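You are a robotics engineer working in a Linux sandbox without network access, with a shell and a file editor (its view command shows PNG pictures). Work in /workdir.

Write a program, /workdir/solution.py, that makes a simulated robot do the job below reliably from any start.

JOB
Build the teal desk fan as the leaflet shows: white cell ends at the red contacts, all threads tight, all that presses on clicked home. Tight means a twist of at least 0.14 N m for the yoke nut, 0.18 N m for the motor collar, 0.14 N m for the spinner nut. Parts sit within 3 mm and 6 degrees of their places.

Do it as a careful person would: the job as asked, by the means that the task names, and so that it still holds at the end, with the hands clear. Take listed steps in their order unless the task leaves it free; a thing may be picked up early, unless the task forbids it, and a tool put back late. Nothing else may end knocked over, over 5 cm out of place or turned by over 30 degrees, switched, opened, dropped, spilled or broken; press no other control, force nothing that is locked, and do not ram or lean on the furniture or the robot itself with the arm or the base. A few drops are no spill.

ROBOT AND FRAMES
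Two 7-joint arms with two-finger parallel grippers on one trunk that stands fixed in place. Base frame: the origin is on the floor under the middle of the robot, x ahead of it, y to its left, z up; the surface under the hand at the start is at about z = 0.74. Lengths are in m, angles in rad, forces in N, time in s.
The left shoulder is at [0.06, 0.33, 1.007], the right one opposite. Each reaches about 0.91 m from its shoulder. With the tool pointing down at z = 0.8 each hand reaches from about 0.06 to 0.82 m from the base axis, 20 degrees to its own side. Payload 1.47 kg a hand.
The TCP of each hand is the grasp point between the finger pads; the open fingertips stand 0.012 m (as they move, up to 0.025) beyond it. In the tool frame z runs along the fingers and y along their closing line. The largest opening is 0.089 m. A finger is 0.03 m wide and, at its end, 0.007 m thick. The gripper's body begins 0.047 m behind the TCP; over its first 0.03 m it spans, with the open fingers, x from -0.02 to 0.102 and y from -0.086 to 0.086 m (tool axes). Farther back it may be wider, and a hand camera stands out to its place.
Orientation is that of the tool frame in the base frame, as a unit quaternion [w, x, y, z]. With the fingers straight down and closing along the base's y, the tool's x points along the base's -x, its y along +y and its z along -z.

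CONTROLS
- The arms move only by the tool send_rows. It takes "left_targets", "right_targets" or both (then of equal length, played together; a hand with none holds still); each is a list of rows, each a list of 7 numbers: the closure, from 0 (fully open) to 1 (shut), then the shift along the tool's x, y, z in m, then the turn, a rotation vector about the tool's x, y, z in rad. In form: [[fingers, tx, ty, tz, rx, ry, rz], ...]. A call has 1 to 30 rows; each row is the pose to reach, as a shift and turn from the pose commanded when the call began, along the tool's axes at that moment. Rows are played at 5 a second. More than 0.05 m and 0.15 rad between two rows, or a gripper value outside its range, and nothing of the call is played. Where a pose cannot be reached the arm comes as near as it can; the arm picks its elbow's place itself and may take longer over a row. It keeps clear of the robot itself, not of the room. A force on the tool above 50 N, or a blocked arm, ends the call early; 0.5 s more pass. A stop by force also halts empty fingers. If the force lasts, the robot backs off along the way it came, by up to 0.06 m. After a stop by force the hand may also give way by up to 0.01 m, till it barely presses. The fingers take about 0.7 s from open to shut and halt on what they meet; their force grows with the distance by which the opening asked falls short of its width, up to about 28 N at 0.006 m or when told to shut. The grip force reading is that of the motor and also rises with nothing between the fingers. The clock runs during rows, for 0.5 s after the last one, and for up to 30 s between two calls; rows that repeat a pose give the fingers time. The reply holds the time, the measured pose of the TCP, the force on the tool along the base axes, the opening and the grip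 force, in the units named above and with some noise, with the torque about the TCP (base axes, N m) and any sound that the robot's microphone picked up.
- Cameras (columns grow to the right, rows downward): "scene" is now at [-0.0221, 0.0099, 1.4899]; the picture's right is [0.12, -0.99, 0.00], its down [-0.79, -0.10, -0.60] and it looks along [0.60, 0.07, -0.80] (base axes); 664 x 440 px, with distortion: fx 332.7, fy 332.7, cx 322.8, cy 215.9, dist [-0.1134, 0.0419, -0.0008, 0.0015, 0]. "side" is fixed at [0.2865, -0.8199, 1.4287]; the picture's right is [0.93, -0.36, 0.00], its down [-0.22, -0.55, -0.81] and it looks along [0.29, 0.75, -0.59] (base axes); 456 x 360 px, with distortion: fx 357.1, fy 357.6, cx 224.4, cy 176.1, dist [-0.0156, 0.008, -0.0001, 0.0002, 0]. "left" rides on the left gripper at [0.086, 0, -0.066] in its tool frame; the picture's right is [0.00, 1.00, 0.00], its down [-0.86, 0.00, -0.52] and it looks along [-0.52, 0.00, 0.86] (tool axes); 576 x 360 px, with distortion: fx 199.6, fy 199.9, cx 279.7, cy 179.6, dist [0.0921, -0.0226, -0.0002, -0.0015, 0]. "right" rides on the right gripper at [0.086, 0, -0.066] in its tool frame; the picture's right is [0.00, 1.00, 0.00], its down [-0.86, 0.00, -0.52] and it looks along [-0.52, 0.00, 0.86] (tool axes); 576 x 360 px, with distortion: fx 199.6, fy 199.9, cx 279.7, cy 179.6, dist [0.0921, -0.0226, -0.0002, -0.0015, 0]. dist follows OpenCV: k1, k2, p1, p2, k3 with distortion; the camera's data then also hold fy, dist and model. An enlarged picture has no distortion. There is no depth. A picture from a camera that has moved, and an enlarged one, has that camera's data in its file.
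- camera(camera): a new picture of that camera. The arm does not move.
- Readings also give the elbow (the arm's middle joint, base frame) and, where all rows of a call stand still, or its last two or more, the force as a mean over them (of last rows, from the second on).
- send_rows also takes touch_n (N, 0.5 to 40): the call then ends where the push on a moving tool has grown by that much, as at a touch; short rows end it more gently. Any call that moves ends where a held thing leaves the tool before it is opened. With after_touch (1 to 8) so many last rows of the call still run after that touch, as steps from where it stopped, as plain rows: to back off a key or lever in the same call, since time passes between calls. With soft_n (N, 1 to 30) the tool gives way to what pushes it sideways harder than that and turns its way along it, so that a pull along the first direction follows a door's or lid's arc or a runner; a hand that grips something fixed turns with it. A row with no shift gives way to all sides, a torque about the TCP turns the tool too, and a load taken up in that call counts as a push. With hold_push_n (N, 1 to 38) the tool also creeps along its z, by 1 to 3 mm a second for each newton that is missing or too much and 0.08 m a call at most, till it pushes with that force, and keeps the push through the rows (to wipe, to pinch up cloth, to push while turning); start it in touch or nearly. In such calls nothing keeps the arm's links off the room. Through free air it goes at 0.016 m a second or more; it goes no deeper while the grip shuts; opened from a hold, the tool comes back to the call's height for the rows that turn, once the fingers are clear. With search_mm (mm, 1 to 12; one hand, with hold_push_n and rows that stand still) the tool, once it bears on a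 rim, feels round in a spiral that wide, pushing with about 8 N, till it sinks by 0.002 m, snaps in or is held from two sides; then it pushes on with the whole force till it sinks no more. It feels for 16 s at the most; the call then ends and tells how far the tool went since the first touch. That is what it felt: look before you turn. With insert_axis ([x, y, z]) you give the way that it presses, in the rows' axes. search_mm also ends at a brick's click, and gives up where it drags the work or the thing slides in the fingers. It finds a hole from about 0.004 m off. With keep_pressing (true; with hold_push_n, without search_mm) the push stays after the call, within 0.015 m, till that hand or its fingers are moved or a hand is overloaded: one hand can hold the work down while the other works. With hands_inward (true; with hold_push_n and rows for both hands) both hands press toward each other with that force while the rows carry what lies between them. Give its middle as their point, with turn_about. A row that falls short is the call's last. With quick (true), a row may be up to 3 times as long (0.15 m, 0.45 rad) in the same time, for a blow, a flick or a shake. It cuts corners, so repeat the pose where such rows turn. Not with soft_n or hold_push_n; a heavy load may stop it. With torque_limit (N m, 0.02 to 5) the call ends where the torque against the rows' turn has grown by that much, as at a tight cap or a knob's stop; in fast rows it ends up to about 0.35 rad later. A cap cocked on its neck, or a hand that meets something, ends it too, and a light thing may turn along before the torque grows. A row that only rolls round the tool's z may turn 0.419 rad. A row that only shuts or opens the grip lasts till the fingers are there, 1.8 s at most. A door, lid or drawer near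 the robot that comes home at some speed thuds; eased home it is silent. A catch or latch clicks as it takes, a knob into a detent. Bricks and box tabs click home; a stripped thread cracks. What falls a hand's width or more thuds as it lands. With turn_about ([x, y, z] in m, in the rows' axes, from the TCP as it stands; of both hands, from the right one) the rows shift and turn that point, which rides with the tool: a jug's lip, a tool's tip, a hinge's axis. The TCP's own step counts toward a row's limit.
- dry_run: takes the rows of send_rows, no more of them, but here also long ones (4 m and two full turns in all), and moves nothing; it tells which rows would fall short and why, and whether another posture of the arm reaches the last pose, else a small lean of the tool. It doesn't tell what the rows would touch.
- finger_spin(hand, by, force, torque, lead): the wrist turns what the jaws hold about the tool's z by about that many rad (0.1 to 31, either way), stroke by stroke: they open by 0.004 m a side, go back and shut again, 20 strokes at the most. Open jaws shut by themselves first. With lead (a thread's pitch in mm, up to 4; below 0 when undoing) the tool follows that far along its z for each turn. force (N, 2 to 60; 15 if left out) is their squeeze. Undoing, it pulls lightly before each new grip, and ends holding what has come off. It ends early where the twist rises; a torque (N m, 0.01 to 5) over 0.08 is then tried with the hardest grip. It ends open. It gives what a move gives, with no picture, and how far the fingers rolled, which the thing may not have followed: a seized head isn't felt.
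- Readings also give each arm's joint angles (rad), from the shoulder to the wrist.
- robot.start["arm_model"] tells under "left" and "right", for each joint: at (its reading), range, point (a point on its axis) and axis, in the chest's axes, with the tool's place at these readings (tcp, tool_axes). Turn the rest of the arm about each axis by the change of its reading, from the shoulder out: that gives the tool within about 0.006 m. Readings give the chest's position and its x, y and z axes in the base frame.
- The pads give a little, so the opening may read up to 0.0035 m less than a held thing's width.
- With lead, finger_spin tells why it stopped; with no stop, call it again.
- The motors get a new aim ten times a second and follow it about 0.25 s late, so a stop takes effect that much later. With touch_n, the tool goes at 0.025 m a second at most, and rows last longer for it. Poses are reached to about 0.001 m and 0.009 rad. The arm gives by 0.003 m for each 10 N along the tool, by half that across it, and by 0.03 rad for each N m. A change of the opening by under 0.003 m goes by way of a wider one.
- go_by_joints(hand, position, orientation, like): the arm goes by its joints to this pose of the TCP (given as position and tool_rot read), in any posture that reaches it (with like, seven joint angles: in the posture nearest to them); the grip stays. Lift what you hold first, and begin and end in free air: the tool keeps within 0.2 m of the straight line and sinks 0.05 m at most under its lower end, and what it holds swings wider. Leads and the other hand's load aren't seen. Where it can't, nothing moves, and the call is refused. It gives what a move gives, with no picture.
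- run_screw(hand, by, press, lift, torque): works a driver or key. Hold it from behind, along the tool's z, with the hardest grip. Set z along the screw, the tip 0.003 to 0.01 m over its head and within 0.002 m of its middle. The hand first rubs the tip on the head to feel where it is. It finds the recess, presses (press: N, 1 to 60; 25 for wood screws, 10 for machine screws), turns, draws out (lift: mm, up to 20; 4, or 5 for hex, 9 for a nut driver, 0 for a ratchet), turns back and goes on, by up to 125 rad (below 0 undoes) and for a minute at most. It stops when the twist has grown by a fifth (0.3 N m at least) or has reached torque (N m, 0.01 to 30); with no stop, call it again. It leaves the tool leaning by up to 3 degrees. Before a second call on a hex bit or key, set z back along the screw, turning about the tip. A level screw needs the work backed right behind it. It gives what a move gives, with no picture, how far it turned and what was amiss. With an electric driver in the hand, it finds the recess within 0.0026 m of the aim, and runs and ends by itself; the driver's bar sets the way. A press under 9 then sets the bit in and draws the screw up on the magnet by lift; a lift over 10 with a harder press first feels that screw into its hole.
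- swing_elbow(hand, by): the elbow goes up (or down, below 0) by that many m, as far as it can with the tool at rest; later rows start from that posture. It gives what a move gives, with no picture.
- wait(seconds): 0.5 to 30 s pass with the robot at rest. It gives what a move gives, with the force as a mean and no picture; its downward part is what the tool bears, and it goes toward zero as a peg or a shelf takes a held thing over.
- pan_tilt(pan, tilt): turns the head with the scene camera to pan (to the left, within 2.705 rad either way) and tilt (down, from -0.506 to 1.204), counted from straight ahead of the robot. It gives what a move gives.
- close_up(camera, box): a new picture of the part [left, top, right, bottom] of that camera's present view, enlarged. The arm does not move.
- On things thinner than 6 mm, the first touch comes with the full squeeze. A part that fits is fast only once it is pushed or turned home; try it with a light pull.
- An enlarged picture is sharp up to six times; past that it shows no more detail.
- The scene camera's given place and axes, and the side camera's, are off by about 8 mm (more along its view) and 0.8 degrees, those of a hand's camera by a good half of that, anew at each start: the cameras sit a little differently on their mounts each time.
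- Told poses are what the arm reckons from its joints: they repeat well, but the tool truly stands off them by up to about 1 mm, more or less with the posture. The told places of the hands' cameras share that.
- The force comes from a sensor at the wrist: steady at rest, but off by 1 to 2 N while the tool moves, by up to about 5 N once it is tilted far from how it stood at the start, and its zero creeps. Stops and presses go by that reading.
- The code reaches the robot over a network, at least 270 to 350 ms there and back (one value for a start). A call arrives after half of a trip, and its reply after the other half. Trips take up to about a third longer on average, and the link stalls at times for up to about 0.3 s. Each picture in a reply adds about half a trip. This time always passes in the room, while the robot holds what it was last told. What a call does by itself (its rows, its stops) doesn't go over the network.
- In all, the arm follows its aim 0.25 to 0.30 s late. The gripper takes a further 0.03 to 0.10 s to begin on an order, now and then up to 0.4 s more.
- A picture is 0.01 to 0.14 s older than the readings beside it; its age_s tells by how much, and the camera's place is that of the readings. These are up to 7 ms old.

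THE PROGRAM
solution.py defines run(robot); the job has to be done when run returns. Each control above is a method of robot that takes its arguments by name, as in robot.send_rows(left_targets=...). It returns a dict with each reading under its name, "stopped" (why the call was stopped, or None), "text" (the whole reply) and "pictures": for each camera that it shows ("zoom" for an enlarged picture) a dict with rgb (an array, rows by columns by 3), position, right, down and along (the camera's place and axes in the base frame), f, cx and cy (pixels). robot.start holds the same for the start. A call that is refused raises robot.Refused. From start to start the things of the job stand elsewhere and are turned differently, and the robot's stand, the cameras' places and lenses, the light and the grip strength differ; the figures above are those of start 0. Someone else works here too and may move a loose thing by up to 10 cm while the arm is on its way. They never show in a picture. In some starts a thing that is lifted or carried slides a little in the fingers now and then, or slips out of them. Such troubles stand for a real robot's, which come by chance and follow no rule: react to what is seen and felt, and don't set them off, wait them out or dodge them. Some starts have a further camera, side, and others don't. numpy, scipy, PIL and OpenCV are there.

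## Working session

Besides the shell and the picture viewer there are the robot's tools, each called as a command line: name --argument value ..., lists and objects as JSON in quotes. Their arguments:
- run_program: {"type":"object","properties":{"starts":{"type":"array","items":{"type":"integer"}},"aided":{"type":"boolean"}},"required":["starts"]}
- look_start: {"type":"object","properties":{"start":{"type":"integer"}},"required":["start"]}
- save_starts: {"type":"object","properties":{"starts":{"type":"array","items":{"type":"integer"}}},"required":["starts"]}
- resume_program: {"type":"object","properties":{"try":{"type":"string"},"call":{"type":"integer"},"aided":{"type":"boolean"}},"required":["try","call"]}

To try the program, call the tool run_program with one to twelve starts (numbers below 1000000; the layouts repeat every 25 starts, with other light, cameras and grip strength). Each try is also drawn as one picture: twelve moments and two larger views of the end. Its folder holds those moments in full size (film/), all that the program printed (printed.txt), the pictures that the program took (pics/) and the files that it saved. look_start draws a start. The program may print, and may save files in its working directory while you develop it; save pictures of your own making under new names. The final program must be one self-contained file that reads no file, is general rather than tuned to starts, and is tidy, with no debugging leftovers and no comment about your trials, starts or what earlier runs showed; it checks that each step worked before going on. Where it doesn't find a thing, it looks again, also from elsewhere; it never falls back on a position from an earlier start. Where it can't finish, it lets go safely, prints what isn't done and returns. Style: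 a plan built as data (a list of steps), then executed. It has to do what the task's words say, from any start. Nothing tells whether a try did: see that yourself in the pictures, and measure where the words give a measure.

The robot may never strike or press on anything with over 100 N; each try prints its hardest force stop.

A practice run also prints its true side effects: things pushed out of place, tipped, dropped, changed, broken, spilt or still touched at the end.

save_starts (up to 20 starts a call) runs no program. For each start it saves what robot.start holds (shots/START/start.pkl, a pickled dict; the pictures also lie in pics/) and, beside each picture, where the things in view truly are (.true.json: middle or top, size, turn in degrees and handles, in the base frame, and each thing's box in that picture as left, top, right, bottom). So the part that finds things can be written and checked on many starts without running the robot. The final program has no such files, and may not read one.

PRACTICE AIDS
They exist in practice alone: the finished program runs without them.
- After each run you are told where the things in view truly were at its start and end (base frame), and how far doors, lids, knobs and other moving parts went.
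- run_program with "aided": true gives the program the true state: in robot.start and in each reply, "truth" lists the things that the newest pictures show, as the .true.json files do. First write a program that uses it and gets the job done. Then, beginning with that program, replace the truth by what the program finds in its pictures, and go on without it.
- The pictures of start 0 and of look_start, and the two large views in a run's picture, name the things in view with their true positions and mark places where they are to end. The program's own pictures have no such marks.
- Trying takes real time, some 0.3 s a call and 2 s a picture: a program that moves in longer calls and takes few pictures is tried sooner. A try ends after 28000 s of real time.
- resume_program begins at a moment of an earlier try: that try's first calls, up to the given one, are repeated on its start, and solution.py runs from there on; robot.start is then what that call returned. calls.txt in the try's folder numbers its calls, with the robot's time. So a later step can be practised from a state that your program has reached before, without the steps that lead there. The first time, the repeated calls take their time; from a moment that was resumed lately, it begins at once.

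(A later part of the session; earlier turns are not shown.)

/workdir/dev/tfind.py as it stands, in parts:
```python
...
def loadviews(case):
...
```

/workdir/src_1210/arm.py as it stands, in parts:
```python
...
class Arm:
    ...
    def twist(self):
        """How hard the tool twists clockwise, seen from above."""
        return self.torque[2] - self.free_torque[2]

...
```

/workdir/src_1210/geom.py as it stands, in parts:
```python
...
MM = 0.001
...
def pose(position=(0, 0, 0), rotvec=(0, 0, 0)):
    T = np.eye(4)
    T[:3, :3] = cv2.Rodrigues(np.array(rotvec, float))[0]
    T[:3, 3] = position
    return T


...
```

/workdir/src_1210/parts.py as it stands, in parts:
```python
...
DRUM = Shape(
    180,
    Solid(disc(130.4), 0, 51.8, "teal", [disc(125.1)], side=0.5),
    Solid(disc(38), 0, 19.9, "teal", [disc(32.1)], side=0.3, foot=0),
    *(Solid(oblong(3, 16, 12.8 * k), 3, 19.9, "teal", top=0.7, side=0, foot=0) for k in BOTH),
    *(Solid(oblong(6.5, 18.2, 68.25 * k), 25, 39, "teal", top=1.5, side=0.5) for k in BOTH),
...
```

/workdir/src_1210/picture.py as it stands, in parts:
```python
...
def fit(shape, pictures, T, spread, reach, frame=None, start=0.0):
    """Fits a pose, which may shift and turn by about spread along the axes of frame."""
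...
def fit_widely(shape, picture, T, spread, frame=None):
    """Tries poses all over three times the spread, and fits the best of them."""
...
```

```bash
cd /workdir/runs/039_start145; grep -n "CHANGES" log.txt | cut -c1-330 | tail -12 | head -5;  grep -n "CHANGES" log.txt | cut -c1-330 | awk -F: '$1>330 && $1<380'; ls fits | grep -i chan | head -30; cat ../../dev/hooks.py; cat ../../dev/x_drop.py
```

```text
680:[911 1705s] CHANGES 0.83 [(534, 217, 8, 8, 49.0), (526, 201, 7, 8, 42.0), (496, 138, 8, 8, 48.5)] 
683:[913 1705s] CHANGES 0.83 [(538, 223, 8, 7, 42.0), (168, 183, 8, 8, 48.5), (496, 138, 8, 8, 48.5)] 
686:[915 1705s] CHANGES 0.83 [(6, 148, 8, 7, 42.0)] 
689:[917 1705s] CHANGES 0.83 [(627, 157, 8, 8, 49.0)] 
692:[919 1705s] CHANGES 0.83 [(18, 153, 8, 8, 48.5), (617, 148, 7, 7, 36.0), (496, 138, 8, 8, 48.5)] 
350:[459 788s] CHANGES 0.88 [(480, 409, 10, 10, 80.5), (655, 401, 8, 7, 42.0), (456, 380, 19, 18, 231.0), (179, 343, 7, 8, 42.0), (479, 337, 19, 8, 121.5), (540, 336, 8, 8, 49.0), (469, 336, 9, 7, 48.0), (610, 335, 7, 7, 36.0), (431, 335, 10, 7, 54.0), (448, 334, 7, 7, 36.0), (362, 334, 12, 7, 66.0), (420, 258, 24, 26, 509.0), (
367:[482 827s] CHANGES 0.93 [(503, 437, 7, 4, 18.0), (465, 437, 8, 4, 21.0), (660, 420, 4, 7, 18.0), (480, 409, 11, 10, 86.5), (643, 394, 21, 17, 144.5), (463, 384, 12, 12, 110.5), (609, 383, 31, 13, 221.5), (38, 382, 10, 7, 54.0), (179, 343, 7, 8, 42.0), (609, 335, 9, 8, 55.0), (469, 335, 10, 8, 62.0), (298, 335, 7, 7, 36.0), (
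372:[494 848s] CHANGES 0.89 [(503, 436, 8, 5, 27.5), (648, 423, 10, 8, 62.0), (609, 382, 55, 30, 517.0), (452, 380, 22, 17, 258.0), (540, 336, 8, 8, 49.0), (212, 334, 12, 9, 83.5), (81, 332, 32, 11, 269.0), (285, 259, 9, 9, 62.5), (317, 241, 7, 7, 36.0), (548, 238, 7, 7, 36.0), (286, 236, 8, 8, 48.5), (539, 227, 8, 9, 54.0), (26
020_changes.jpg
035_changes.jpg
114_changes.jpg
153_changes.jpg
269_changes.jpg
319_changes.jpg
352_changes.jpg


# ---- development only ----
import os, pickle, time, json, traceback
np.set_printoptions(precision=2, suppress=True, linewidth=200)
DEV = dict(calls=0, clock=0.0, n=0, t0=time.time())
CONFIG = __CONFIG__
LOG = open('log.txt', 'w')


def trace(*a):
    pic = next((x for x in a if isinstance(x, Picture)), None)
    sight = next((x for x in a if isinstance(x, Fit)), None)
    shape = next((x for x in a if isinstance(x, Shape)), None)
    tag = ''
    if a[0] == 'SWUNG' and np.abs(a[1] - a[2]).max() < 0.25:
        return
    if a[0] == 'VIEWS':
        DEV['n'] += 1
        tag = f"#{DEV['n']}"
        os.makedirs('fits', exist_ok=True)
        for k, p in enumerate(a[-1]):
            cv2.imwrite(f"fits/{DEV['n']:03d}_views_{a[1]}_{k}.jpg", p.rgb[..., ::-1].astype(np.uint8))
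        Saver(open(f"fits/{DEV['n']:03d}_views.pkl", 'wb')).dump(
            (DEV['builder'].world, a[1:5], [dict(rgb=p.rgb.astype(np.uint8), told=p.told, camera=p.camera, f=p.f, centre=p.centre, cast=p.cast,
                                                 fingers=inv(p.screens[0][1])) for p in a[-1]]))
        a = a[:-2]
    if a[0] == 'CHANGES':
        if any(x[-1] > 80 for x in a[2]) and any(p.pose is None for p in DEV['builder'].world.parts.values()):
            DEV['n'] += 1
            tag = f"#{DEV['n']}"
            os.makedirs('fits', exist_ok=True)
            im = pic.rgb[..., ::-1].astype(np.uint8).copy()
            im[a[-1] > 0.7, 2] = 255
            cv2.imwrite(f"fits/{DEV['n']:03d}_changes.jpg", im)
        a = a[:-1]
    if pic is not None and sight is not None and a[0] != 'seen':
        DEV['n'] += 1
        tag = f"#{DEV['n']}"
        os.makedirs('fits', exist_ok=True)
        im = cv2.resize(pic.rgb[..., ::-1].astype(np.uint8), None, fx=1.5, fy=1.5, interpolation=cv2.INTER_CUBIC)
        view = sight.views[0]
        to_camera = inv(pic.camera) @ sight.pose
        if len(view.points):
            good = (np.abs(view.misses(to_camera)) < 1.5 * max(1, 0.25 * MM / view.grain)) & (view.weight > 0)
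            for p, ok in zip(pic.pixels(apply(to_camera, view.points)), good):
                q = ((p + 0.5) * 1.5 - 0.5) * 16
                cv2.circle(im, (int(q[0]), int(q[1])), 12, (0, 255, 255) if ok else (255, 0, 255), -1, cv2.LINE_AA, 4)
        cv2.putText(im, f'{tag} {a[0]} {a[1]}', (4, 16), 0, 0.55, (0, 255, 255), 1)
        cv2.imwrite(f"fits/{DEV['n']:03d}_{a[0]}_{a[1]}.jpg", im, [1, 92])
        names = {v: k for k, v in globals().items() if isinstance(v, Shape)}
        pickle.dump(dict(rgb=pic.rgb.astype(np.uint8), told=pic.told, camera=pic.camera, f=pic.f, centre=pic.centre, cast=pic.cast,
                         pose=sight.pose, shape=names.get(shape), call=DEV['calls'],
                         screens=[(next((n for s, n in names.items() if s.solids is solids), None), inv(b)) for solids, b in pic.screens],
                         arms=[(x.pose, x.gap) for x in DEV['builder'].arms]),
                    open(f"fits/{DEV['n']:03d}.pkl", 'wb'))
    words = [f'{x:.2f}' if isinstance(x, float) else str(x) for x in a if not isinstance(x, (Picture, Fit, Shape))]
    LOG.write(f"[{DEV['calls']} {DEV['clock']:.0f}s] {' '.join(words)} {tag}\n")
    LOG.flush()


class Counted:
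    def __init__(self, robot):
        self.robot, self.Refused = robot, robot.Refused
        self.start = robot.start

    def __getattr__(self, name):
        def call(**kw):
            DEV['calls'] += 1
            if DEV['calls'] > 1400 or time.time() - DEV['t0'] > 3300:
                raise KeyboardInterrupt('too long')
            reply = getattr(self.robot, name)(**kw)
            DEV['clock'] = reply.get('clock', DEV['clock'])
            DEV['reply'] = reply
            with open('replies.txt', 'a') as f:
                f.write(f"[{DEV['calls']}] {name} {({k: v for k, v in kw.items() if 'targets' not in k})} {[(len(v), np.round(v[-1], 4).tolist()) for k, v in kw.items() if 'targets' in k]}\n{reply['text']}\n")
            if reply.get('truth'):
                DEV['truth'] = reply['truth']
            return reply
        return call


class Saver(pickle.Pickler):
    def persistent_id(self, x):
        if isinstance(x, Counted):
            return 'robot'
        if isinstance(x, Shape):
            return next(k for k, v in globals().items() if v is x)
        if isinstance(x, Step):
            return str(PLAN.index(x))
        if isinstance(x, type) and globals().get(x.__name__) is x:
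            return x.__name__
        return None


class Loader(pickle.Unpickler):
    def persistent_load(self, k):
        return DEV['robot'] if k == 'robot' else PLAN[int(k)] if k.isdigit() else globals()[k]


def checkpoint(builder, number):
    view = builder.eyes.survey_view
    if view is not None:
        view.rgb = view.smooth = view.taken = None
        view.clues, view.screens = {}, []
    Saver(open(f'ck_{number}.pkl', 'wb')).dump((builder.__dict__, number, DEV['calls']))
    trace('CHECKPOINT', number, 'call', DEV['calls'], 'real', round(time.time() - DEV['t0']))


_init, _carry_out, _clear = Builder.__init__, Builder.carry_out, Builder.clear_hands


def dev_init(builder, robot):
    _init(builder, robot)
    DEV['builder'], DEV['first'] = builder, 0
    if CONFIG.get('resume'):
        state, DEV['first'], DEV['calls'] = Loader(open(CONFIG['resume'], 'rb')).load()
        builder.__dict__.update(state)
        builder.__dict__.setdefault('balked', [])
        DEV['first'] = CONFIG.get('first', DEV['first'])


def dev_carry_out(builder, step):
    number = PLAN.index(step)
    if number < DEV['first']:
        return True
    checkpoint(builder, number)
    if number >= CONFIG.get('until', 99):
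        return False
    trace('=== STEP', number, step.title)
    return _carry_out(builder, step)


Builder.__init__, Builder.carry_out = dev_init, dev_carry_out
_run = run


def run(robot):
    DEV['robot'] = Counted(robot)
    if CONFIG.get('resume'):
        DEV['robot'].start = pickle.load(open('/workdir/shots/0/start.pkl', 'rb'))
    try:
        _run(DEV['robot'])
    except BaseException:
        print(traceback.format_exc()[-1200:])
    checkpoint(DEV['builder'], 99)
    print('calls', DEV['calls'], 'real', round(time.time() - DEV['t0']), 'cpu', round(time.process_time()))


# drop injection (development only)
DROPS = {76: (2, 3, 4, 5, 6), 79: (8, 9, 11, 13, 14), 81: (15, 16, 17, 18), 84: (7, 10, 12, 20, 21), 85: (6, 9, 14, 15, 18, 21)}
START = int(os.getcwd().split('start')[-1])
DROPPED = set()
_sight_up = Builder.sight_up


def dropping_sight_up(builder, arm, step):
    number = PLAN.index(step)
    if number not in DROPS.get(START, ()) or number in DROPPED:
        return _sight_up(builder, arm, step)
    DROPPED.add(number)
    rng = np.random.default_rng(START * 100 + number)
    host = builder.world.parts[step.host]
    like = builder.placings(arm, step, arm.hold, arm.width, host.pose @ step.place)[0][1]
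    view = like @ inv(arm.hold) @ pose((-step.view[0], 0, -step.entry - step.view[1]))
    back = (arm.pose - view)[:3, 3] * (1, 1, 0)
    far = rng.uniform(0, 0.05)
    T = shifted(view, back / norm(back) * far + UP * rng.uniform(0, 0.01))
    while builder.room_now(arm, T) < 0.01:
        T = raised(T, 0.005)
    builder.travel(arm, T)
    trace('INJECTED DROP', arm.held.name, far, (arm.pose @ arm.hold - host.pose @ step.place)[:3, 3] * 1000)
    arm.follow(min(OPEN, arm.width + 0.008), arm.aim, arm.aim)
    builder.check_hold(arm, dict(stopped='left the tool'))


Builder.sight_up = dropping_sight_up
```

```bash
cd /workdir/runs/039_start150; grep -n -E "TROUBLE|on things|candidates|VIEWS|triangulate|STEP 16|CHANGES" log.txt | cut -c1-170 | awk -F: '$1>380' | head -40; cd /workdir; cat src/grips.py | sed -n 1,157p
```

```text
394:[569 975s] CHANGES 0.39 [(483, 434, 7, 7, 36.0), (572, 426, 11, 15, 98.5), (572, 407, 9, 16, 104.0), (463, 407, 7, 8, 42.0), (445, 398, 12, 11, 103.5), (441, 379, 9, 
409:[590 1006s] === STEP 16 motor 
410:[592 1009s] CHANGES 0.37 [(570, 424, 13, 17, 144.5), (572, 410, 8, 13, 82.0), (445, 397, 11, 12, 102.0), (603, 391, 9, 8, 54.0), (558, 367, 35, 19, 241.5), (492, 327,
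414:[600 1024s] TROUBLE the motor has slipped out of the fingers  
415:[603 1028s] CHANGES 0.38 [(659, 428, 5, 8, 28.0), (636, 413, 7, 7, 36.0), (570, 408, 14, 33, 263.5), (463, 407, 7, 8, 42.0), (608, 394, 7, 7, 36.0), (580, 376, 23, 17
416:[609 1028s] candidates motor [(0.47, array([ 0.86, -0.23,  0.75])), (0.46, array([ 0.85, -0.23,  0.75])), (0.45, array([ 0.86, -0.23,  0.75]))] 
417:[613 1040s] VIEWS motor [0.46 0.01 0.83] 0.19 #143
421:[613 1040s] on things motor 0.80 0.62 0.95 [ 0.42 -0.05  0.78] 2.93 #147
423:[615 1074s] TROUBLE the motor cannot be reached  
424:[616 1074s] CHANGES 0.40 [(146, 435, 9, 6, 39.5), (2, 404, 9, 8, 55.0), (445, 397, 12, 11, 104.5), (587, 380, 7, 7, 36.0), (442, 379, 8, 10, 62.5), (196, 367, 8, 9, 5
425:[622 1074s] candidates motor [(0.5, array([ 0.85, -0.23,  0.75])), (0.45, array([ 0.85, -0.23,  0.75])), (0.45, array([ 0.84, -0.23,  0.75]))] 
426:[626 1116s] VIEWS motor [0.46 0.01 0.83] 0.19 #150
430:[626 1116s] on things motor 0.78 0.61 0.85 [0.42 0.06 0.77] 2.95 #154
432:[628 1150s] TROUBLE the motor cannot be reached  
433:[629 1150s] CHANGES 0.39 [(146, 432, 11, 9, 59.0), (56, 415, 8, 11, 67.0), (0, 407, 5, 8, 27.5), (171, 404, 8, 9, 55.5), (10, 400, 7, 7, 36.0), (49, 399, 7, 7, 36.0),
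434:[635 1150s] candidates motor [(0.41, array([0.87, 0.48, 0.75])), (0.38, array([0.86, 0.5 , 0.75])), (0.38, array([0.87, 0.48, 0.75]))] 
435:[639 1192s] VIEWS motor [0.46 0.01 0.83] 0.19 #157
439:[639 1192s] on things motor 0.78 0.58 0.92 [ 0.42 -0.03  0.78] 2.53 #161
441:[641 1225s] TROUBLE the motor cannot be reached  
442:[642 1225s] CHANGES 0.37 [(145, 431, 12, 10, 79.0), (170, 404, 9, 9, 62.0), (0, 398, 20, 17, 169.5), (445, 397, 12, 12, 114.5), (32, 396, 9, 7, 48.0), (22, 391, 8, 8,
443:[648 1225s] candidates motor [(0.4, array([0.87, 0.48, 0.75])), (0.38, array([0.86, 0.5 , 0.75])), (0.38, array([0.87, 0.48, 0.75]))] 
444:[652 1268s] VIEWS motor [0.46 0.01 0.83] 0.19 #164
448:[652 1268s] on things motor 0.77 0.65 0.80 [0.42 0.07 0.78] 2.42 #168
450:[654 1301s] TROUBLE the motor cannot be reached  
451:[655 1301s] CHANGES 0.37 [(147, 436, 7, 5, 24.0), (58, 434, 7, 7, 36.0), (57, 415, 7, 13, 72.0), (29, 395, 23, 10, 140.0), (179, 327, 24, 14, 158.0), (155, 327, 17, 7
452:[661 1301s] candidates motor [(0.42, array([0.87, 0.48, 0.75])), (0.38, array([0.86, 0.5 , 0.75])), (0.37, array([0.86, 0.48, 0.75]))] 
453:[665 1343s] VIEWS motor [0.46 0.01 0.83] 0.19 #171
457:[665 1343s] on things motor 0.80 0.76 0.86 [0.48 0.02 0.83] 2.92 #175
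459:[671 1395s] triangulate motor 0.37 [478.26  15.46 857.91] 2.92 #177
460:[672 1397s] TROUBLE the motor does not lie as it seemed to  
461:[674 1400s] CHANGES 0.37 [(146, 435, 9, 6, 39.5), (0, 400, 17, 14, 129.0), (445, 398, 12, 11, 103.0), (18, 394, 8, 8, 48.0), (442, 378, 8, 11, 69.0), (439, 370, 7, 7,
462:[680 1400s] candidates motor [(0.41, array([0.87, 0.48, 0.75])), (0.37, array([0.86, 0.5 , 0.75])), (0.37, array([0.86, 0.48, 0.75]))] 
463:[684 1412s] VIEWS motor [0.46 0.01 0.83] 0.19 #179
467:[684 1412s] on things motor 0.72 0.73 0.76 [0.48 0.03 0.81] 2.95 #183
468:[688 1446s] triangulate motor 0.25 [482.4   24.6  821.28] 2.80 #184
469:[689 1448s] TROUBLE the motor does not lie as it seemed to  
470:[691 1452s] CHANGES 0.38 [(55, 415, 10, 26, 163.5), (445, 397, 11, 12, 102.0), (31, 395, 8, 8, 49.0), (442, 378, 8, 11, 69.0), (196, 367, 7, 10, 54.0), (177, 327, 27,
471:[697 1452s] candidates motor [(0.41, array([0.87, 0.48, 0.75])), (0.37, array([0.86, 0.5 , 0.75])), (0.37, array([0.86, 0.48, 0.75]))] 
472:[701 1463s] VIEWS motor [0.47 0.01 0.83] 0.19 #186
476:[701 1463s] on things motor 0.81 0.67 0.84 [ 0.41 -0.03  0.77] 2.87 #190


# --------------------------------------------------------------------------
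# Ways to take hold of the parts
# --------------------------------------------------------------------------

@dataclass(frozen=True)
class Grip:
    """The fingers close on width round the place at, their tips as low as tip (mm, in the part's frame).

    turns are the sides (degrees) on which the hand's camera may be.
    """
    width: float
    tip: float
    turns: tuple = (0,)
    at: tuple = (0, 0)
    cost: float = 0.0

    def tool(self, turn, lean=0.0):
        """The tool's pose in the part's frame."""
        heel = 11.5 * np.clip(lean / 0.6, -1, 1)
        height = self.tip + (15.5 - abs(heel)) * abs(math.sin(lean))
        tips = tool_down(self.at[0] * MM, self.at[1] * MM, height * MM, math.radians(turn), lean)
        return tips @ pose((heel * MM, 0, -fingertip(self.width * MM)))


EVERY_SIDE = tuple(range(0, 360, 15))

FITTING_GRIPS = {
    BASE: [Grip(73.3, 12.5, (90, 270), (0, -4))],
    WEIGHT: [Grip(64, 10.5, (0,)), Grip(12, 12, (90,), cost=0.5)],
    CELL: [Grip(18.4, 3.5, (0, 180))],
    BOARD: [Grip(49.7, 15, (90,)), Grip(21.2, 7, (0,), cost=1.0)],
    SHELL: [Grip(8, 33.5, EVERY_SIDE, (0, 14))],
    KNOB: [Grip(20, 3)],
    YOKE: [Grip(8, 68, (90, 270), (76, 0))],
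    NUT: [Grip(30, 5)],
    DRUM: [Grip(38, 7, (90,)), Grip(38, 7, (60, 75, 105, 120), cost=0.5), Grip(38, 7, (0, 30, 150), cost=1.0)],
    CLIP: [Grip(31, 4, (0, 180), (6, 0))],
    MOTOR: [Grip(22, 17.5, (90,))],
    COLLAR: [Grip(46.3, 4)],
    IMPELLER: [Grip(26, 12.7, (0, 18, 36, 54))],
    SPINNER: [Grip(22.4, 2.5)],
    GRILLE: [Grip(42.2, 25)],
    CAP: [Grip(38, 8.2)],
}

FETCHING_GRIPS = {
    **FITTING_GRIPS,
    WEIGHT: [Grip(12, 3, (90,)), Grip(64, 3, (0,), cost=0.3), Grip(12, 3, (90,), (0, -18), 3.0)],
    CELL: [Grip(18.4, tip, (0, 180), (x, 0), abs(x) / 20 + tip / 5) for x in (0, -12, 12, -24, 24) for tip in (3.5, 6.5)],
    BOARD: [Grip(49.7, 12, (90,)), Grip(21.2, 3, (0,)), Grip(5.9, 20, EVERY_SIDE[::2], (22, 0), 2.0)],
    YOKE: [Grip(8, 55, (90, 270), (76, 0)), Grip(26, 55, (0, 180), (76, 0), cost=0.3)],
    DRUM: [Grip(38, 6, EVERY_SIDE[:12])],
    CLIP: [Grip(12.8, 2.5, (90,)), Grip(31, 2.5, (0,)), Grip(12.8, 2.5, (90,), (0, -8), 3.0)],
    MOTOR: [Grip(22, 4, (90,)), Grip(28, 4, (0, 15, 30, 150, 165)), Grip(5.9, 38, EVERY_SIDE[:12:2], cost=2.0)],
    CAP: [Grip(38, 2.5)],
}

LEANS = np.radians((-33, -24, -14, 0, 15, 26, 33, 38, 42, 46, 50, 53, 56, 59, 62))
SKEWS = (-45, -38, -30, -22, -15, -7, 0, 7, 15, 22, 30, 38, 45)
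RIGHTING_LEANS = np.radians((-33, 57))
HELD_BY_A_ROUND = (BOARD, SHELL, DRUM, IMPELLER)
SLIDES = {YOKE: (2.5, 14.5, 26.5, 35), BOARD: (2.5, 13)}
HANDLES = {YOKE: (1, 2), BOARD: (0, 1, 4, 5), MOTOR: (0, 2), COLLAR: (1,)}


@dataclass
class Grasp:
    """hold is the part's pose in the tool's frame. The fingers may meet it up to slack sooner than at width."""
    arm: Arm
    part: Part
    tool: np.ndarray
    hold: np.ndarray
    width: float
    cost: float
    slack: float = 0.0
    gap: float = OPEN
    near: bool = False

    @property
    def depth(self):
        """How far the hand must draw back for its fingertips to be clear of the part."""
        return fingertip(self.width) - apply(self.hold, self.part.shape.corners)[:, 2].min()

    def resemblance(self, other):
        """1 for much the same grasp, a half if only the fingers come to the same places, else 0."""
        if other.part is not self.part:
            return 0
        turns = (norm(rotvec(inv(self.tool @ flat(yaw=yaw)) @ other.tool)) for yaw in (0, math.pi))
        same, mirrored = (turn + 30 * norm((self.tool - other.tool)[:3, 3]) < 0.7 for turn in turns)
        return 1 if same and other.arm is self.arm else 0.5 * (same or mirrored)

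    @property
    def lookout(self):
        return backed(self.tool, max(self.depth + 0.035, 0.9 * self.part.shape.radius + 0.01))


def named_grasps(arm, part, grips, leans=(0.0,), skews=(0,)):
    """The grasps that grips stand for. With a skew (degrees) the closing fingers turn the part into line."""
    for grip, lean, skew in itertools.product(grips, leans, skews):
        if abs(skew) > 7 and not 8 < grip.width < 25:
            continue
        slack = 0.7 * MM * abs(skew) if part.shape.period else 0.0
        for turn in grip.turns:
            tool, hold = grip.tool(turn + skew, lean), inv(grip.tool(turn, lean))
            for T in likenesses(part.shape, part.pose):
                yield Grasp(arm, part, T @ tool, hold, grip.width * MM, grip.cost + max(2 * lean, -4 * lean) + abs(skew) / 10, slack)


def toppled_grasps(arm, part, leans, skews=(0,)):
    """Grasps whose closing line is the axis about which the part has fallen over, or askew to that (degrees)."""
    top, shape = part.pose[:3, 2], part.shape
    if shape.period:
        lines = [line * k for line in part.pose[:3, :2].T for k in BOTH if abs(line[2]) < 0.72]
    elif abs(top[2]) < 0.9:
        lines = [np.cross(top, UP) / norm(top[:2]) * k for k in BOTH]
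    else:
        lines = [T[:3, 0] for T in likenesses(shape, part.pose)]
    handles = [shape.solids[k] for k in HANDLES.get(shape, (0,))]
    for solid, line, lean, skew in itertools.product(handles, lines, leans, skews):
        slant = pose(rotvec=(0 if skew else math.asin(line[2]), 0, 0))
        frame = flat(yaw=math.atan2(-line[0], line[1]) + math.radians(skew)) @ slant
        whole = apply(inv(frame) @ part.pose, shape.corners)
        corners = whole if skew else apply(inv(frame) @ part.pose, solid.corners)
        (x, y, z), (_, span, height) = (corners.min(0) + corners.max(0)) / 2, np.ptp(corners, axis=0)
        width = min(span, *np.ptp(solid.corners, axis=0)) if skew else span
        floor, shallow = whole[:, 2].min(), [(7 - height / 2 / MM, 2.5)] * (part.fallen and bool(shape.period))
        for depth, cost in [(12, 0.0), (3, 1.0)] + shallow:
            grip = Grip(width / MM, max(2.5, (z - floor) / MM - depth))
            tool = frame @ flat(x, y, floor) @ grip.tool(0, lean)
            cost += abs(lean) + abs(line[2]) + 2 * bool(skew) + 2 * (width < 7 * MM)
            if not skew or solid is handles[0]:
                yield Grasp(arm, part, tool, inv(tool) @ part.pose, width, cost, span - width)


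def righting_grasps(arm, part):
    """Grasps with which a toppled part can be turned back by a quarter turn."""
    for grasp in toppled_grasps(arm, part, RIGHTING_LEANS) if toppled(part.pose) else ():
        grasp.cost += 2 * (lean_of(grasp.tool) < 0)
        if grasp.tool[:3, 2] @ part.pose[:3, 2] < 0 or part.pose[2, 2] < -0.8:
            yield grasp
        elif part.shape is WEIGHT:
            yield replace(grasp, hold=grasp.hold @ pose(2 * WEIGHT.middle, (0, math.pi, 0)))


def fetching_grasps(arm, part, awkward):
    """Grasps by which a part can be moved. The awkward ones are askew, or near an edge of the fingers."""
    grasps = []
    if not toppled(part.pose):
        skews = (0,) if not awkward else SKEWS if part.shape.period else (0, -7, 7)
        grasps += named_grasps(arm, part, FETCHING_GRIPS[part.shape], LEANS, skews)
    if toppled(part.pose) or awkward and part.fallen and part.shape in TOPPLED:
        grasps += toppled_grasps(arm, part, LEANS, (0, 90, -25, 25, -55, 55) if awkward else (0,))
    shifts = [pose((11 * MM * k, 0, 0)) for k in BOTH if awkward]
    return grasps + [replace(grasp, tool=grasp.tool @ shift, hold=inv(shift) @ grasp.hold, cost=grasp.cost + 1)
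                     for grasp in grasps if abs(lean_of(grasp.tool)) < 0.01 for shift in shifts]
```

```bash
cd /workdir; python dev/mont.py v/a.png 2 0.9 runs/039_start145/fits/114_changes.jpg runs/039_start150/fits/143_views_motor_0.jpg runs/039_start150/fits/143_views_motor_1.jpg runs/039_start150/fits/171_views_motor_0.jpg; ls runs/039_start150/fits | grep views.pkl | tr '\n' ' '; sed -n 1,200p src/picture.py
```

```text
025_views.pkl 087_views.pkl 143_views.pkl 150_views.pkl 157_views.pkl 164_views.pkl 171_views.pkl 179_views.pkl 186_views.pkl 193_views.pkl 200_views.pkl 208_views.pkl 215_views.pkl 222_views.pkl 229_views.pkl 

# --------------------------------------------------------------------------
# Pictures, and fitting shapes to their edges
# --------------------------------------------------------------------------

class Picture:
    """An enlarged picture (which has no distortion) with its camera."""

    def __init__(self, data, correction=np.eye(4), cast=0.0):
        self.rgb = np.asarray(data["rgb"], np.float32)
        self.smooth = cv2.GaussianBlur(self.rgb, (0, 0), 1.0)
        axes = np.array([data["right"], data["down"], data["along"]], float).T
        self.told = pose(data["position"], Rotation.from_matrix(axes).as_rotvec())
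        self.camera = self.told @ correction
        self.cast = cast
        self.f, self.centre = float(data["f"]), np.array([data["cx"], data["cy"]], float)
        self.size = np.array(self.rgb.shape[1::-1])
        self.screens = []
        self.taken = np.zeros(self.rgb.shape[:2], np.uint8)
        self.clues, self.cluttered = {}, False

    def view(self, cluttered=False):
        """A copy in which more things can be noted. In a cluttered one, what is sought may lie on them."""
        view = copy.copy(self)
        view.screens, view.taken, view.clues, view.cluttered = list(self.screens), self.taken.copy(), {}, cluttered
        return view

    def pixels(self, points):
        """Pixels of points given in the camera's frame."""
        return self.f * points[..., :2] / np.maximum(points[..., 2:], 1e-3) + self.centre

    def project(self, points):
        return self.pixels(apply(inv(self.camera), points))

    def shows(self, pixels, margin=0.0):
        return np.all((pixels >= margin) & (pixels <= self.size - 1 - margin), -1)

    def grain(self, point):
        """The size of a pixel at that point."""
        return float(apply(inv(self.camera), point)[2]) / self.f

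    def screen(self, shape, T):
        """Notes a known thing, which hides what lies behind it and is nothing else."""
        self.screens.append((shape.solids, inv(T)))
        for solid in shape.solids:
            corners = apply(inv(self.camera) @ T, solid.corners)
            if corners[:, 2].min() > 5 * MM:
                cv2.fillConvexPoly(self.taken, cv2.convexHull(np.rint(self.pixels(corners)).astype(np.int32)), 1)

    def screened(self, points):
        hidden = np.zeros(len(points), bool)
        for solids, back in self.screens:
            doubt = ~hidden & (sample(self.taken, self.project(points)[None])[0] > 0 if len(points) else False)
            hidden[doubt] = hidden_by(solids, apply(back, points[doubt]), apply(back, self.camera[:3, 3]))
        return hidden


def sample(image, pixels):
    places = pixels.astype(np.float32)
    return cv2.remap(image, places[..., 0], places[..., 1], cv2.INTER_LINEAR, borderMode=cv2.BORDER_REPLICATE)


def mosaic(tiles):
    """Joins enlarged pictures of one camera into one."""
    f = min(tile["f"] for tile in tiles)
    boxes = [(np.array([[0, 0], tile["rgb"].shape[1::-1]]) - [tile["cx"], tile["cy"]]) * f / tile["f"] for tile in tiles]
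    low = np.min([box[0] for box in boxes], 0)
    size = tuple(int(x) for x in np.max([box[1] for box in boxes], 0) - low)
    total = np.zeros((size[1], size[0], 4), np.float32)
    for tile, box in zip(tiles, boxes):
        rows, columns = (np.minimum(np.arange(n), np.arange(n)[::-1]) for n in tile["rgb"].shape[:2])
        share = np.outer(np.minimum(rows, 20) + 0.01, np.minimum(columns, 20) + 0.01)[..., None]
        layer = np.concatenate([tile["rgb"] * share, share], 2).astype(np.float32)
        total += cv2.warpAffine(layer, np.c_[np.eye(2) * f / tile["f"], box[0] - low], size)
    return dict(tiles[0], rgb=total[..., :3] / np.maximum(total[..., 3:], 1e-9), f=f, cx=-low[0], cy=-low[1])


class EdgeView:
    """The edges of a shape that one picture should show, and where it does show them."""

    STEP = 0.5
    NOISE = 2.0

    def __init__(self, shape, picture, to_camera):
        self.picture = picture
        self.grain = max(float(apply(to_camera, shape.middle)[2]), 0.03) / picture.f
        eye, evenly = inv(to_camera)[:3, 3], toppled(picture.camera @ to_camera)
        points, ways, out, trust = seen_edges(shape.solids, eye, max(4 * self.grain, 0.5 * MM), evenly)
        seen = picture.shows(picture.pixels(apply(to_camera, points)), 4)
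        seen[seen] = ~picture.screened(apply(picture.camera @ to_camera, points[seen] + 0.3 * MM * out[seen]))
        self.points, self.ways, self.trust = points[seen], ways[seen], trust[seen]
        self.share = float(self.trust.sum() / max(trust.sum(), 1e-6))

    def steepness(self, to_camera, count):
        """How fast the colour changes across each edge, at count steps to either side."""
        self.at = self.picture.pixels(apply(to_camera, self.points))
        way = self.picture.pixels(apply(to_camera, self.points + 1e-4 * self.ways)) - self.at
        way /= np.linalg.norm(way, axis=1, keepdims=True) + 1e-12
        self.normals, self.found = way[:, ::-1] * [1, -1], self.at
        if not len(way):
            return np.zeros((0, 2 * count + 1))
        across = self.at[:, None] + np.arange(-count - 1, count + 2)[:, None] * self.STEP * self.normals[:, None]
        profile = sum(sample(self.picture.smooth, across + k * way[:, None]) for k in (-3, -1.5, 0, 1.5, 3)) / 5
        return np.linalg.norm(profile[:, 2:] - profile[:, :-2], axis=2) / (2 * self.STEP)

    def match(self, to_camera, reach):
        """Looks across each edge, up to reach pixels, for the step in colour that belongs to it."""
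        count = int(reach / self.STEP) + 1
        slope, offsets = self.steepness(to_camera, count + 1), np.arange(-count, count + 1) * self.STEP
        left, middle, right = slope[:, :-2], slope[:, 1:-1], slope[:, 2:]
        worth = np.where((middle >= left) & (middle > right) & (middle > self.NOISE), np.sqrt(middle), 0)
        best = np.argmax(worth * np.exp(-1.5 * (offsets / reach) ** 2), 1)
        a, b, c, worth = (x[np.arange(len(best)), best] for x in (left, middle, right, worth))
        offset = offsets[best] + self.STEP * np.clip(0.5 * (a - c) / np.minimum(a - 2 * b + c, -1e-6), -1, 1)
        self.found = self.at + offset[:, None] * self.normals
        self.weight = self.trust * ramp(worth ** 2, self.NOISE, 4 * self.NOISE)

    def misses(self, to_camera):
        return np.sum((self.picture.pixels(apply(to_camera, self.points)) - self.found) * self.normals, 1)

    def support(self, to_camera):
        """How much of the edges the picture shows where they should be."""
        near = np.exp(-0.5 * (self.misses(to_camera) / max(1.0, 0.25 * MM / self.grain)) ** 2)
        return float(np.sum(np.minimum(2 * self.weight, self.trust) * near))


@dataclass
class Fit:
    values: np.ndarray
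    doubt: np.ndarray
    agreement: float
    share: float
    views: list
    pose: np.ndarray = None
    score: float = 0.0


def adjust(shape, pictures, placing, spread, reach, start=0.0):
    """Finds the values for which placing(values), the shape's pose in each camera, fits the pictures."""
    free = np.flatnonzero(spread)
    values, stiffness = np.zeros(len(spread)) + start, 1 / np.array(spread, float)[free] ** 2
    for k, fraction in enumerate((1, 0.8, 0.6, 0.45, 0.3, 0.2, 0, 0)):
        places = placing(values)
        if k in (0, 4):
            views = [EdgeView(shape, picture, place) for picture, place in zip(pictures, places)]
        moved = [placing(values + 1e-6 * np.eye(len(spread))[j]) for j in free]
        normal, pull = np.diag(stiffness), values[free] * stiffness
        for i, view in enumerate(views):
            span = max(2.0, max(fraction * reach, 0.35 * MM) / view.grain)
            view.match(places[i], span)
            miss = view.misses(places[i])
            slopes = np.array([view.misses(other[i]) - miss for other in moved]).T / 1e-6
            weight = 0.3 * view.weight / (miss ** 2 + (span / 3) ** 2)
            normal, pull = normal + slopes.T @ (slopes * weight[:, None]), pull + slopes.T @ (weight * miss)
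        values[free] -= np.linalg.solve(normal, pull)
    doubt = np.zeros(len(spread))
    doubt[free] = np.sqrt(np.diag(np.linalg.inv(normal)))
    support = sum(view.support(place) for view, place in zip(views, placing(values)))
    agreement = support / max(sum(view.trust.sum() for view in views), 1e-6)
    return Fit(values, doubt, float(agreement), max(view.share for view in views), views)


def fit(shape, pictures, T, spread, reach, frame=None, start=0.0):
    """Fits a pose, which may shift and turn by about spread along the axes of frame."""
    frame = pose(apply(T, shape.middle)) if frame is None else frame
    rest, cameras = inv(frame) @ T, [inv(picture.camera) @ frame for picture in pictures]
    result = adjust(shape, pictures, lambda x: [camera @ nudge(x) @ rest for camera in cameras], spread, reach, start)
    result.pose = frame @ nudge(result.values) @ rest
    return result


TRIALS = np.vstack([np.zeros(6), qmc.Halton(6, seed=0).random(4000) * 2 - 1])


def fit_widely(shape, picture, T, spread, frame=None):
    """Tries poses all over three times the spread, and fits the best of them."""
    frame = pose(apply(T, shape.middle)) if frame is None else frame
    rest, camera = inv(frame) @ T, inv(picture.camera) @ frame
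    view = EdgeView(shape, picture, camera @ rest)
    sizes = np.array(spread) * (1, 1, 1, *[shape.radius] * 3)
    trials = 3 * TRIALS[:, np.argsort(np.argsort(-sizes))] * spread
    count = int(3 * norm(sizes) / view.grain / view.STEP) + 1
    steep = np.sqrt(np.minimum(view.steepness(camera @ rest, count), 12 * view.NOISE))
    steep = maximum_filter1d(steep, 1 + 2 * int(0.2 * MM / view.grain / view.STEP), axis=1)
    slopes = np.array([view.misses(camera @ nudge(1e-6 * step) @ rest) for step in np.eye(6)]) / 1e-6
    moves = trials @ slopes / view.STEP
    merits = steep[np.arange(len(steep)), np.clip(np.rint(moves).astype(int) + count, 0, 2 * count)] @ view.trust
    best = fit(shape, [picture], T, spread, 1.5 * MM, frame)
    for _ in range(4):
        k = np.argmax(merits)
        other = fit(shape, [picture], T, spread, MM, frame, trials[k])
        best = other if other.agreement > best.agreement + 0.02 else best
        merits[np.linalg.norm((trials - trials[k]) * (1, 1, 1, *[shape.radius] * 3), axis=1) < 1.5 * MM] = 0
    return best


def on_level(shape, shift=20 * MM, turn=0.3, T=np.eye(4)):
    """The spread of a thing that rests on a level surface."""
    return (shift, shift, 0, 0, 0, turn if shape.period or abs(T[2, 2]) < 0.9 else 0)
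```

View /workdir/v/a.png

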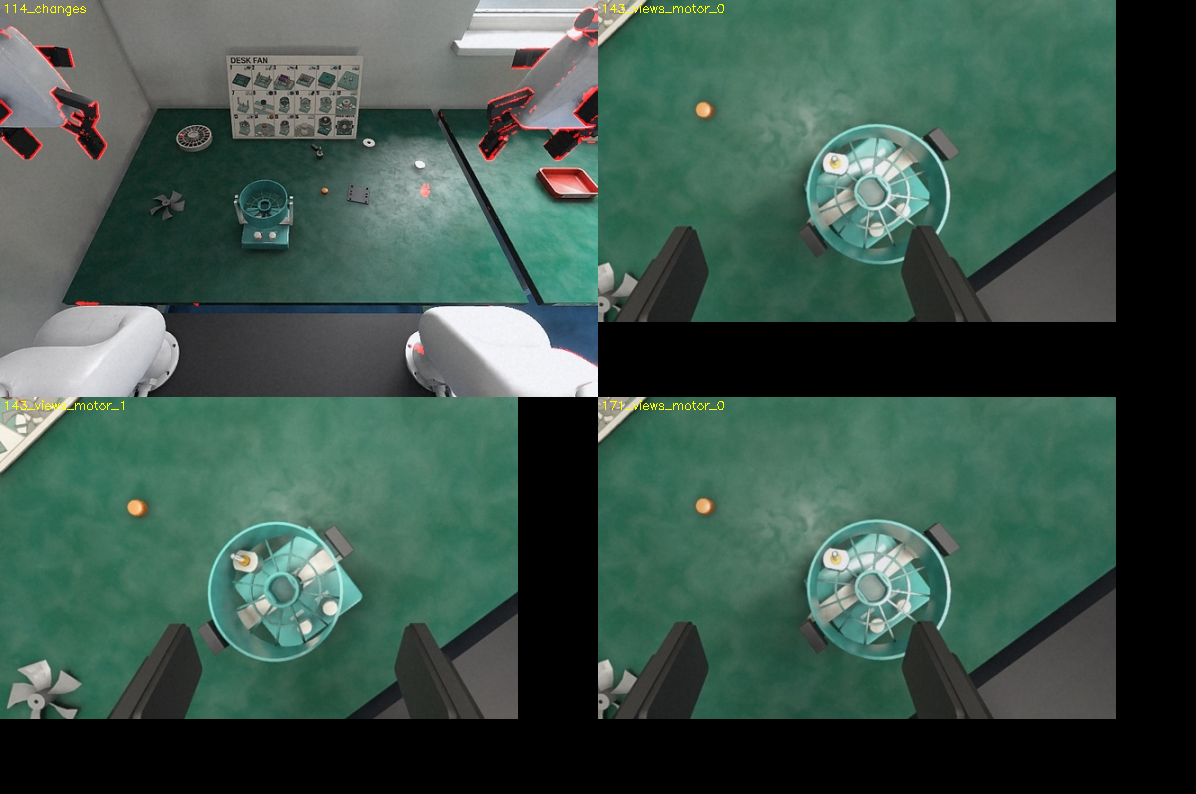

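```bash
cd /workdir; cp -r src src_1320; cat dev/sub.py; grep -n "def hand_corners" -A8 src/*.py; grep -n "^MOTOR\|^DRUM\|^CLIP\|^YOKE" -A9 src/parts.py | head -60; cat > /tmp/t1.py <<'E'
import sys
sys.argv=['x']
sys.path.insert(0,'/workdir/dev')
from tfind import *
import ck
for case in ['039_start150/143','039_start150/171','039_start145/144','039_start145/263','025_start56/120']:
    eyes,part,pics,centre,radius=loadviews(case)
    w=eyes.world; drum,yoke=w.parts['drum'],w.parts['yoke']
    t=time.time()
    spread=(MM,MM,0.5*MM,0.07,0.01,0.03)
    for p in pics:
        s=fit_widely(DRUM,p,drum.pose,spread,yoke.pose)
        s2=fit(DRUM,pics,s.pose,spread,2*MM,yoke.pose)
        print(case,part.name,drum.fitted,round(s.agreement,2),round(s.share,2),s.values*1000,round(s2.agreement,2),twist(inv(yoke.pose)@s2.pose@inv(drum.pose)@yoke.pose)*1000,round(time.time()-t,1))
E
python /tmp/t1.py
```

```text
def sub(f,a,b):
    s=open(f).read(); assert s.count(a)==1,(f,a,s.count(a)); open(f,'w').write(s.replace(a,b))
def between(f,a,b,new):
    s=open(f).read(); assert s.count(a)==1,(f,a,s.count(a)); i=s.index(a); j=s.index(b,i) if b else len(s); open(f,'w').write(s[:i]+new+s[j:])
src/arm.py:52:def hand_corners(T, gap):
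src/arm.py-53-    corners = np.array([box[pick, [0, 1, 2]] for box in hand_boxes(round(gap, 3))
src/arm.py-54-                        for pick in itertools.product((0, 1), repeat=3)])
src/arm.py-55-    return apply(T, np.vstack([corners, corners * [1, -1, 1]]))
src/arm.py-56-
src/arm.py-57-
src/arm.py-58-def box_distance(boxes, points):
src/arm.py-59-    """For each point its distance from the nearest box; below 0 inside."""
src/arm.py-60-    x, y, z = (np.maximum(boxes[:, 0, k, None] - points[:, k], points[:, k] - boxes[:, 1, k, None]) for k in range(3))
48:YOKE = Shape(
49-    180,
50-    Solid(oblong(144, 26), 0, 5.6, "light", [oblong(18.8, 18.8)], side=0.3),
51-    *(Solid(oblong(8, 26, 76 * k), 0, 94.3, "light", top=0.2) for k in BOTH),
52-    *(Solid(oblong(8, 7.67, 76 * k, 9.165 * i), 94.3, 109, "light", top=0.3, foot=0) for k in BOTH for i in BOTH),
53-    *(Solid(oblong(8, 5.7, 76 * k, 10.15 * i), 109, 111, "light", side=0, foot=0) for k in BOTH for i in BOTH))
54-
55-NUT = Shape(0, Solid(disc(30.2), 4, 16.2, "dark", [disc(8.65)], side=0.4),
56-            Solid(disc(18), 0, 4, None, [disc(10.6)], **FAINT))
57-
58:DRUM = Shape(
59-    180,
60-    Solid(disc(130.4), 0, 51.8, "teal", [disc(125.1)], side=0.5),
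61-    Solid(disc(38), 0, 19.9, "teal", [disc(32.1)], side=0.3, foot=0),
62-    *(Solid(oblong(3, 16, 12.8 * k), 3, 19.9, "teal", top=0.7, side=0, foot=0) for k in BOTH),
63-    *(Solid(oblong(6.5, 18.2, 68.25 * k), 25, 39, "teal", top=1.5, side=0.5) for k in BOTH),
64-    *(Solid(oblong(8.6, 9.9, 75.8 * k), 29.2, 38.7, "teal", top=3.0, side=1.5, foot=1.0) for k in BOTH))
65-
66-SPOKES = Shape(30, *(Solid(oblong(42, 2.5, 41), 0, 2.5, side=0, foot=0, frame=flat_mm(degrees=15 + 30 * k)) for k in range(12)))
67-
68:CLIP = Shape(180, Solid(oblong(12.8, 31), 0, 5.8, "dark", top=0.6, side=0.6, foot=1.0),
69-             Solid(oblong(11.45, 30.3), 5.8, 14, "dark", side=0.6, foot=0))
70-
71:MOTOR = Shape(
72-    180,
73-    Solid(disc(28.1, flats=22), 0, 21.7, "light", mirror=True, side=0.3, foot=0.2, fillet=0.2),
74-    Solid(disc(11.9), 21.7, 27, "orange", side=0.7, foot=0.7),
75-    Solid(disc(5.9), 27, 53.7, "grey", top=0.4, side=0.6, mirror=True))
76-
77-COLLAR = Shape(0, Solid(disc(46.3), 12, 15, "light", [disc(14.8)], side=0, foot=0),
78-               Solid(disc(46.3), 0, 12, "light", [disc(39.1)], top=0, side=0.3))
79-
80-BLADE = np.array([(10.6, -7.8, 0.2), (23.4, -14.1, 0.2), (37.7, -18.5, 0.2), (54.1, -17.6, 0.2),
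039_start150/143 motor True 0.6 0.95 [  1.61  -0.91   0.13 150.57   2.8  -76.06] 0.57 [  2.04  -0.22   0.22 155.54  -1.25 -92.73] 0.2
039_start150/143 motor True 0.63 1.0 [  1.64   1.97   1.25 169.91  -1.17   0.42] 0.72 [  1.58   6.25   3.61 214.91  -5.71   1.97] 0.3
039_start150/171 motor True 0.57 0.95 [  0.15  -0.12   0.45 132.38  -0.95  27.89] 0.52 [ -0.01   0.68   0.31 139.82  -0.3   22.5 ] 0.2
039_start150/171 motor True 0.64 1.0 [  1.84   1.91   1.11 171.02  -0.25  -4.16] 0.7 [  1.84   5.5    3.23 209.92  -8.12  -2.9 ] 0.3
039_start145/144 clip2 True 0.75 0.67 [-0.06 -0.56  0.98 -2.35  1.31 -4.09] 0.78 [-0.59 -0.48  1.24 -1.94  4.18 -3.52] 0.2
039_start145/144 clip2 True 0.83 0.73 [-0.27 -0.42  1.01 -0.44 -0.43 -3.23] 0.78 [-0.59 -0.47  1.24 -1.9   4.21 -3.43] 0.5
039_start145/263 clip2 True 0.84 0.95 [-0.29 -0.25  1.26 -0.15  0.24  7.72] 0.82 [-0.44 -0.57  1.22 -1.87  2.22  3.46] 0.3
039_start145/263 clip2 True 0.88 0.93 [-0.41 -0.48  1.28  1.03  2.09 -2.86] 0.82 [-0.4  -0.43  1.22 -0.13  1.85 -4.18] 0.5
025_start56/120 motor True 0.45 0.77 [   1.79   -3.01   -1.78 -176.3     9.22   38.15] 0.38 [   1.24   -4.2    -1.2  -189.84   18.26   38.7 ] 0.2
025_start56/120 motor True 0.41 0.82 [   1.     -3.72    0.33 -171.48    6.94   35.75] 0.39 [   1.65   -4.41    0.47 -177.71    0.29   37.48] 0.5
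```

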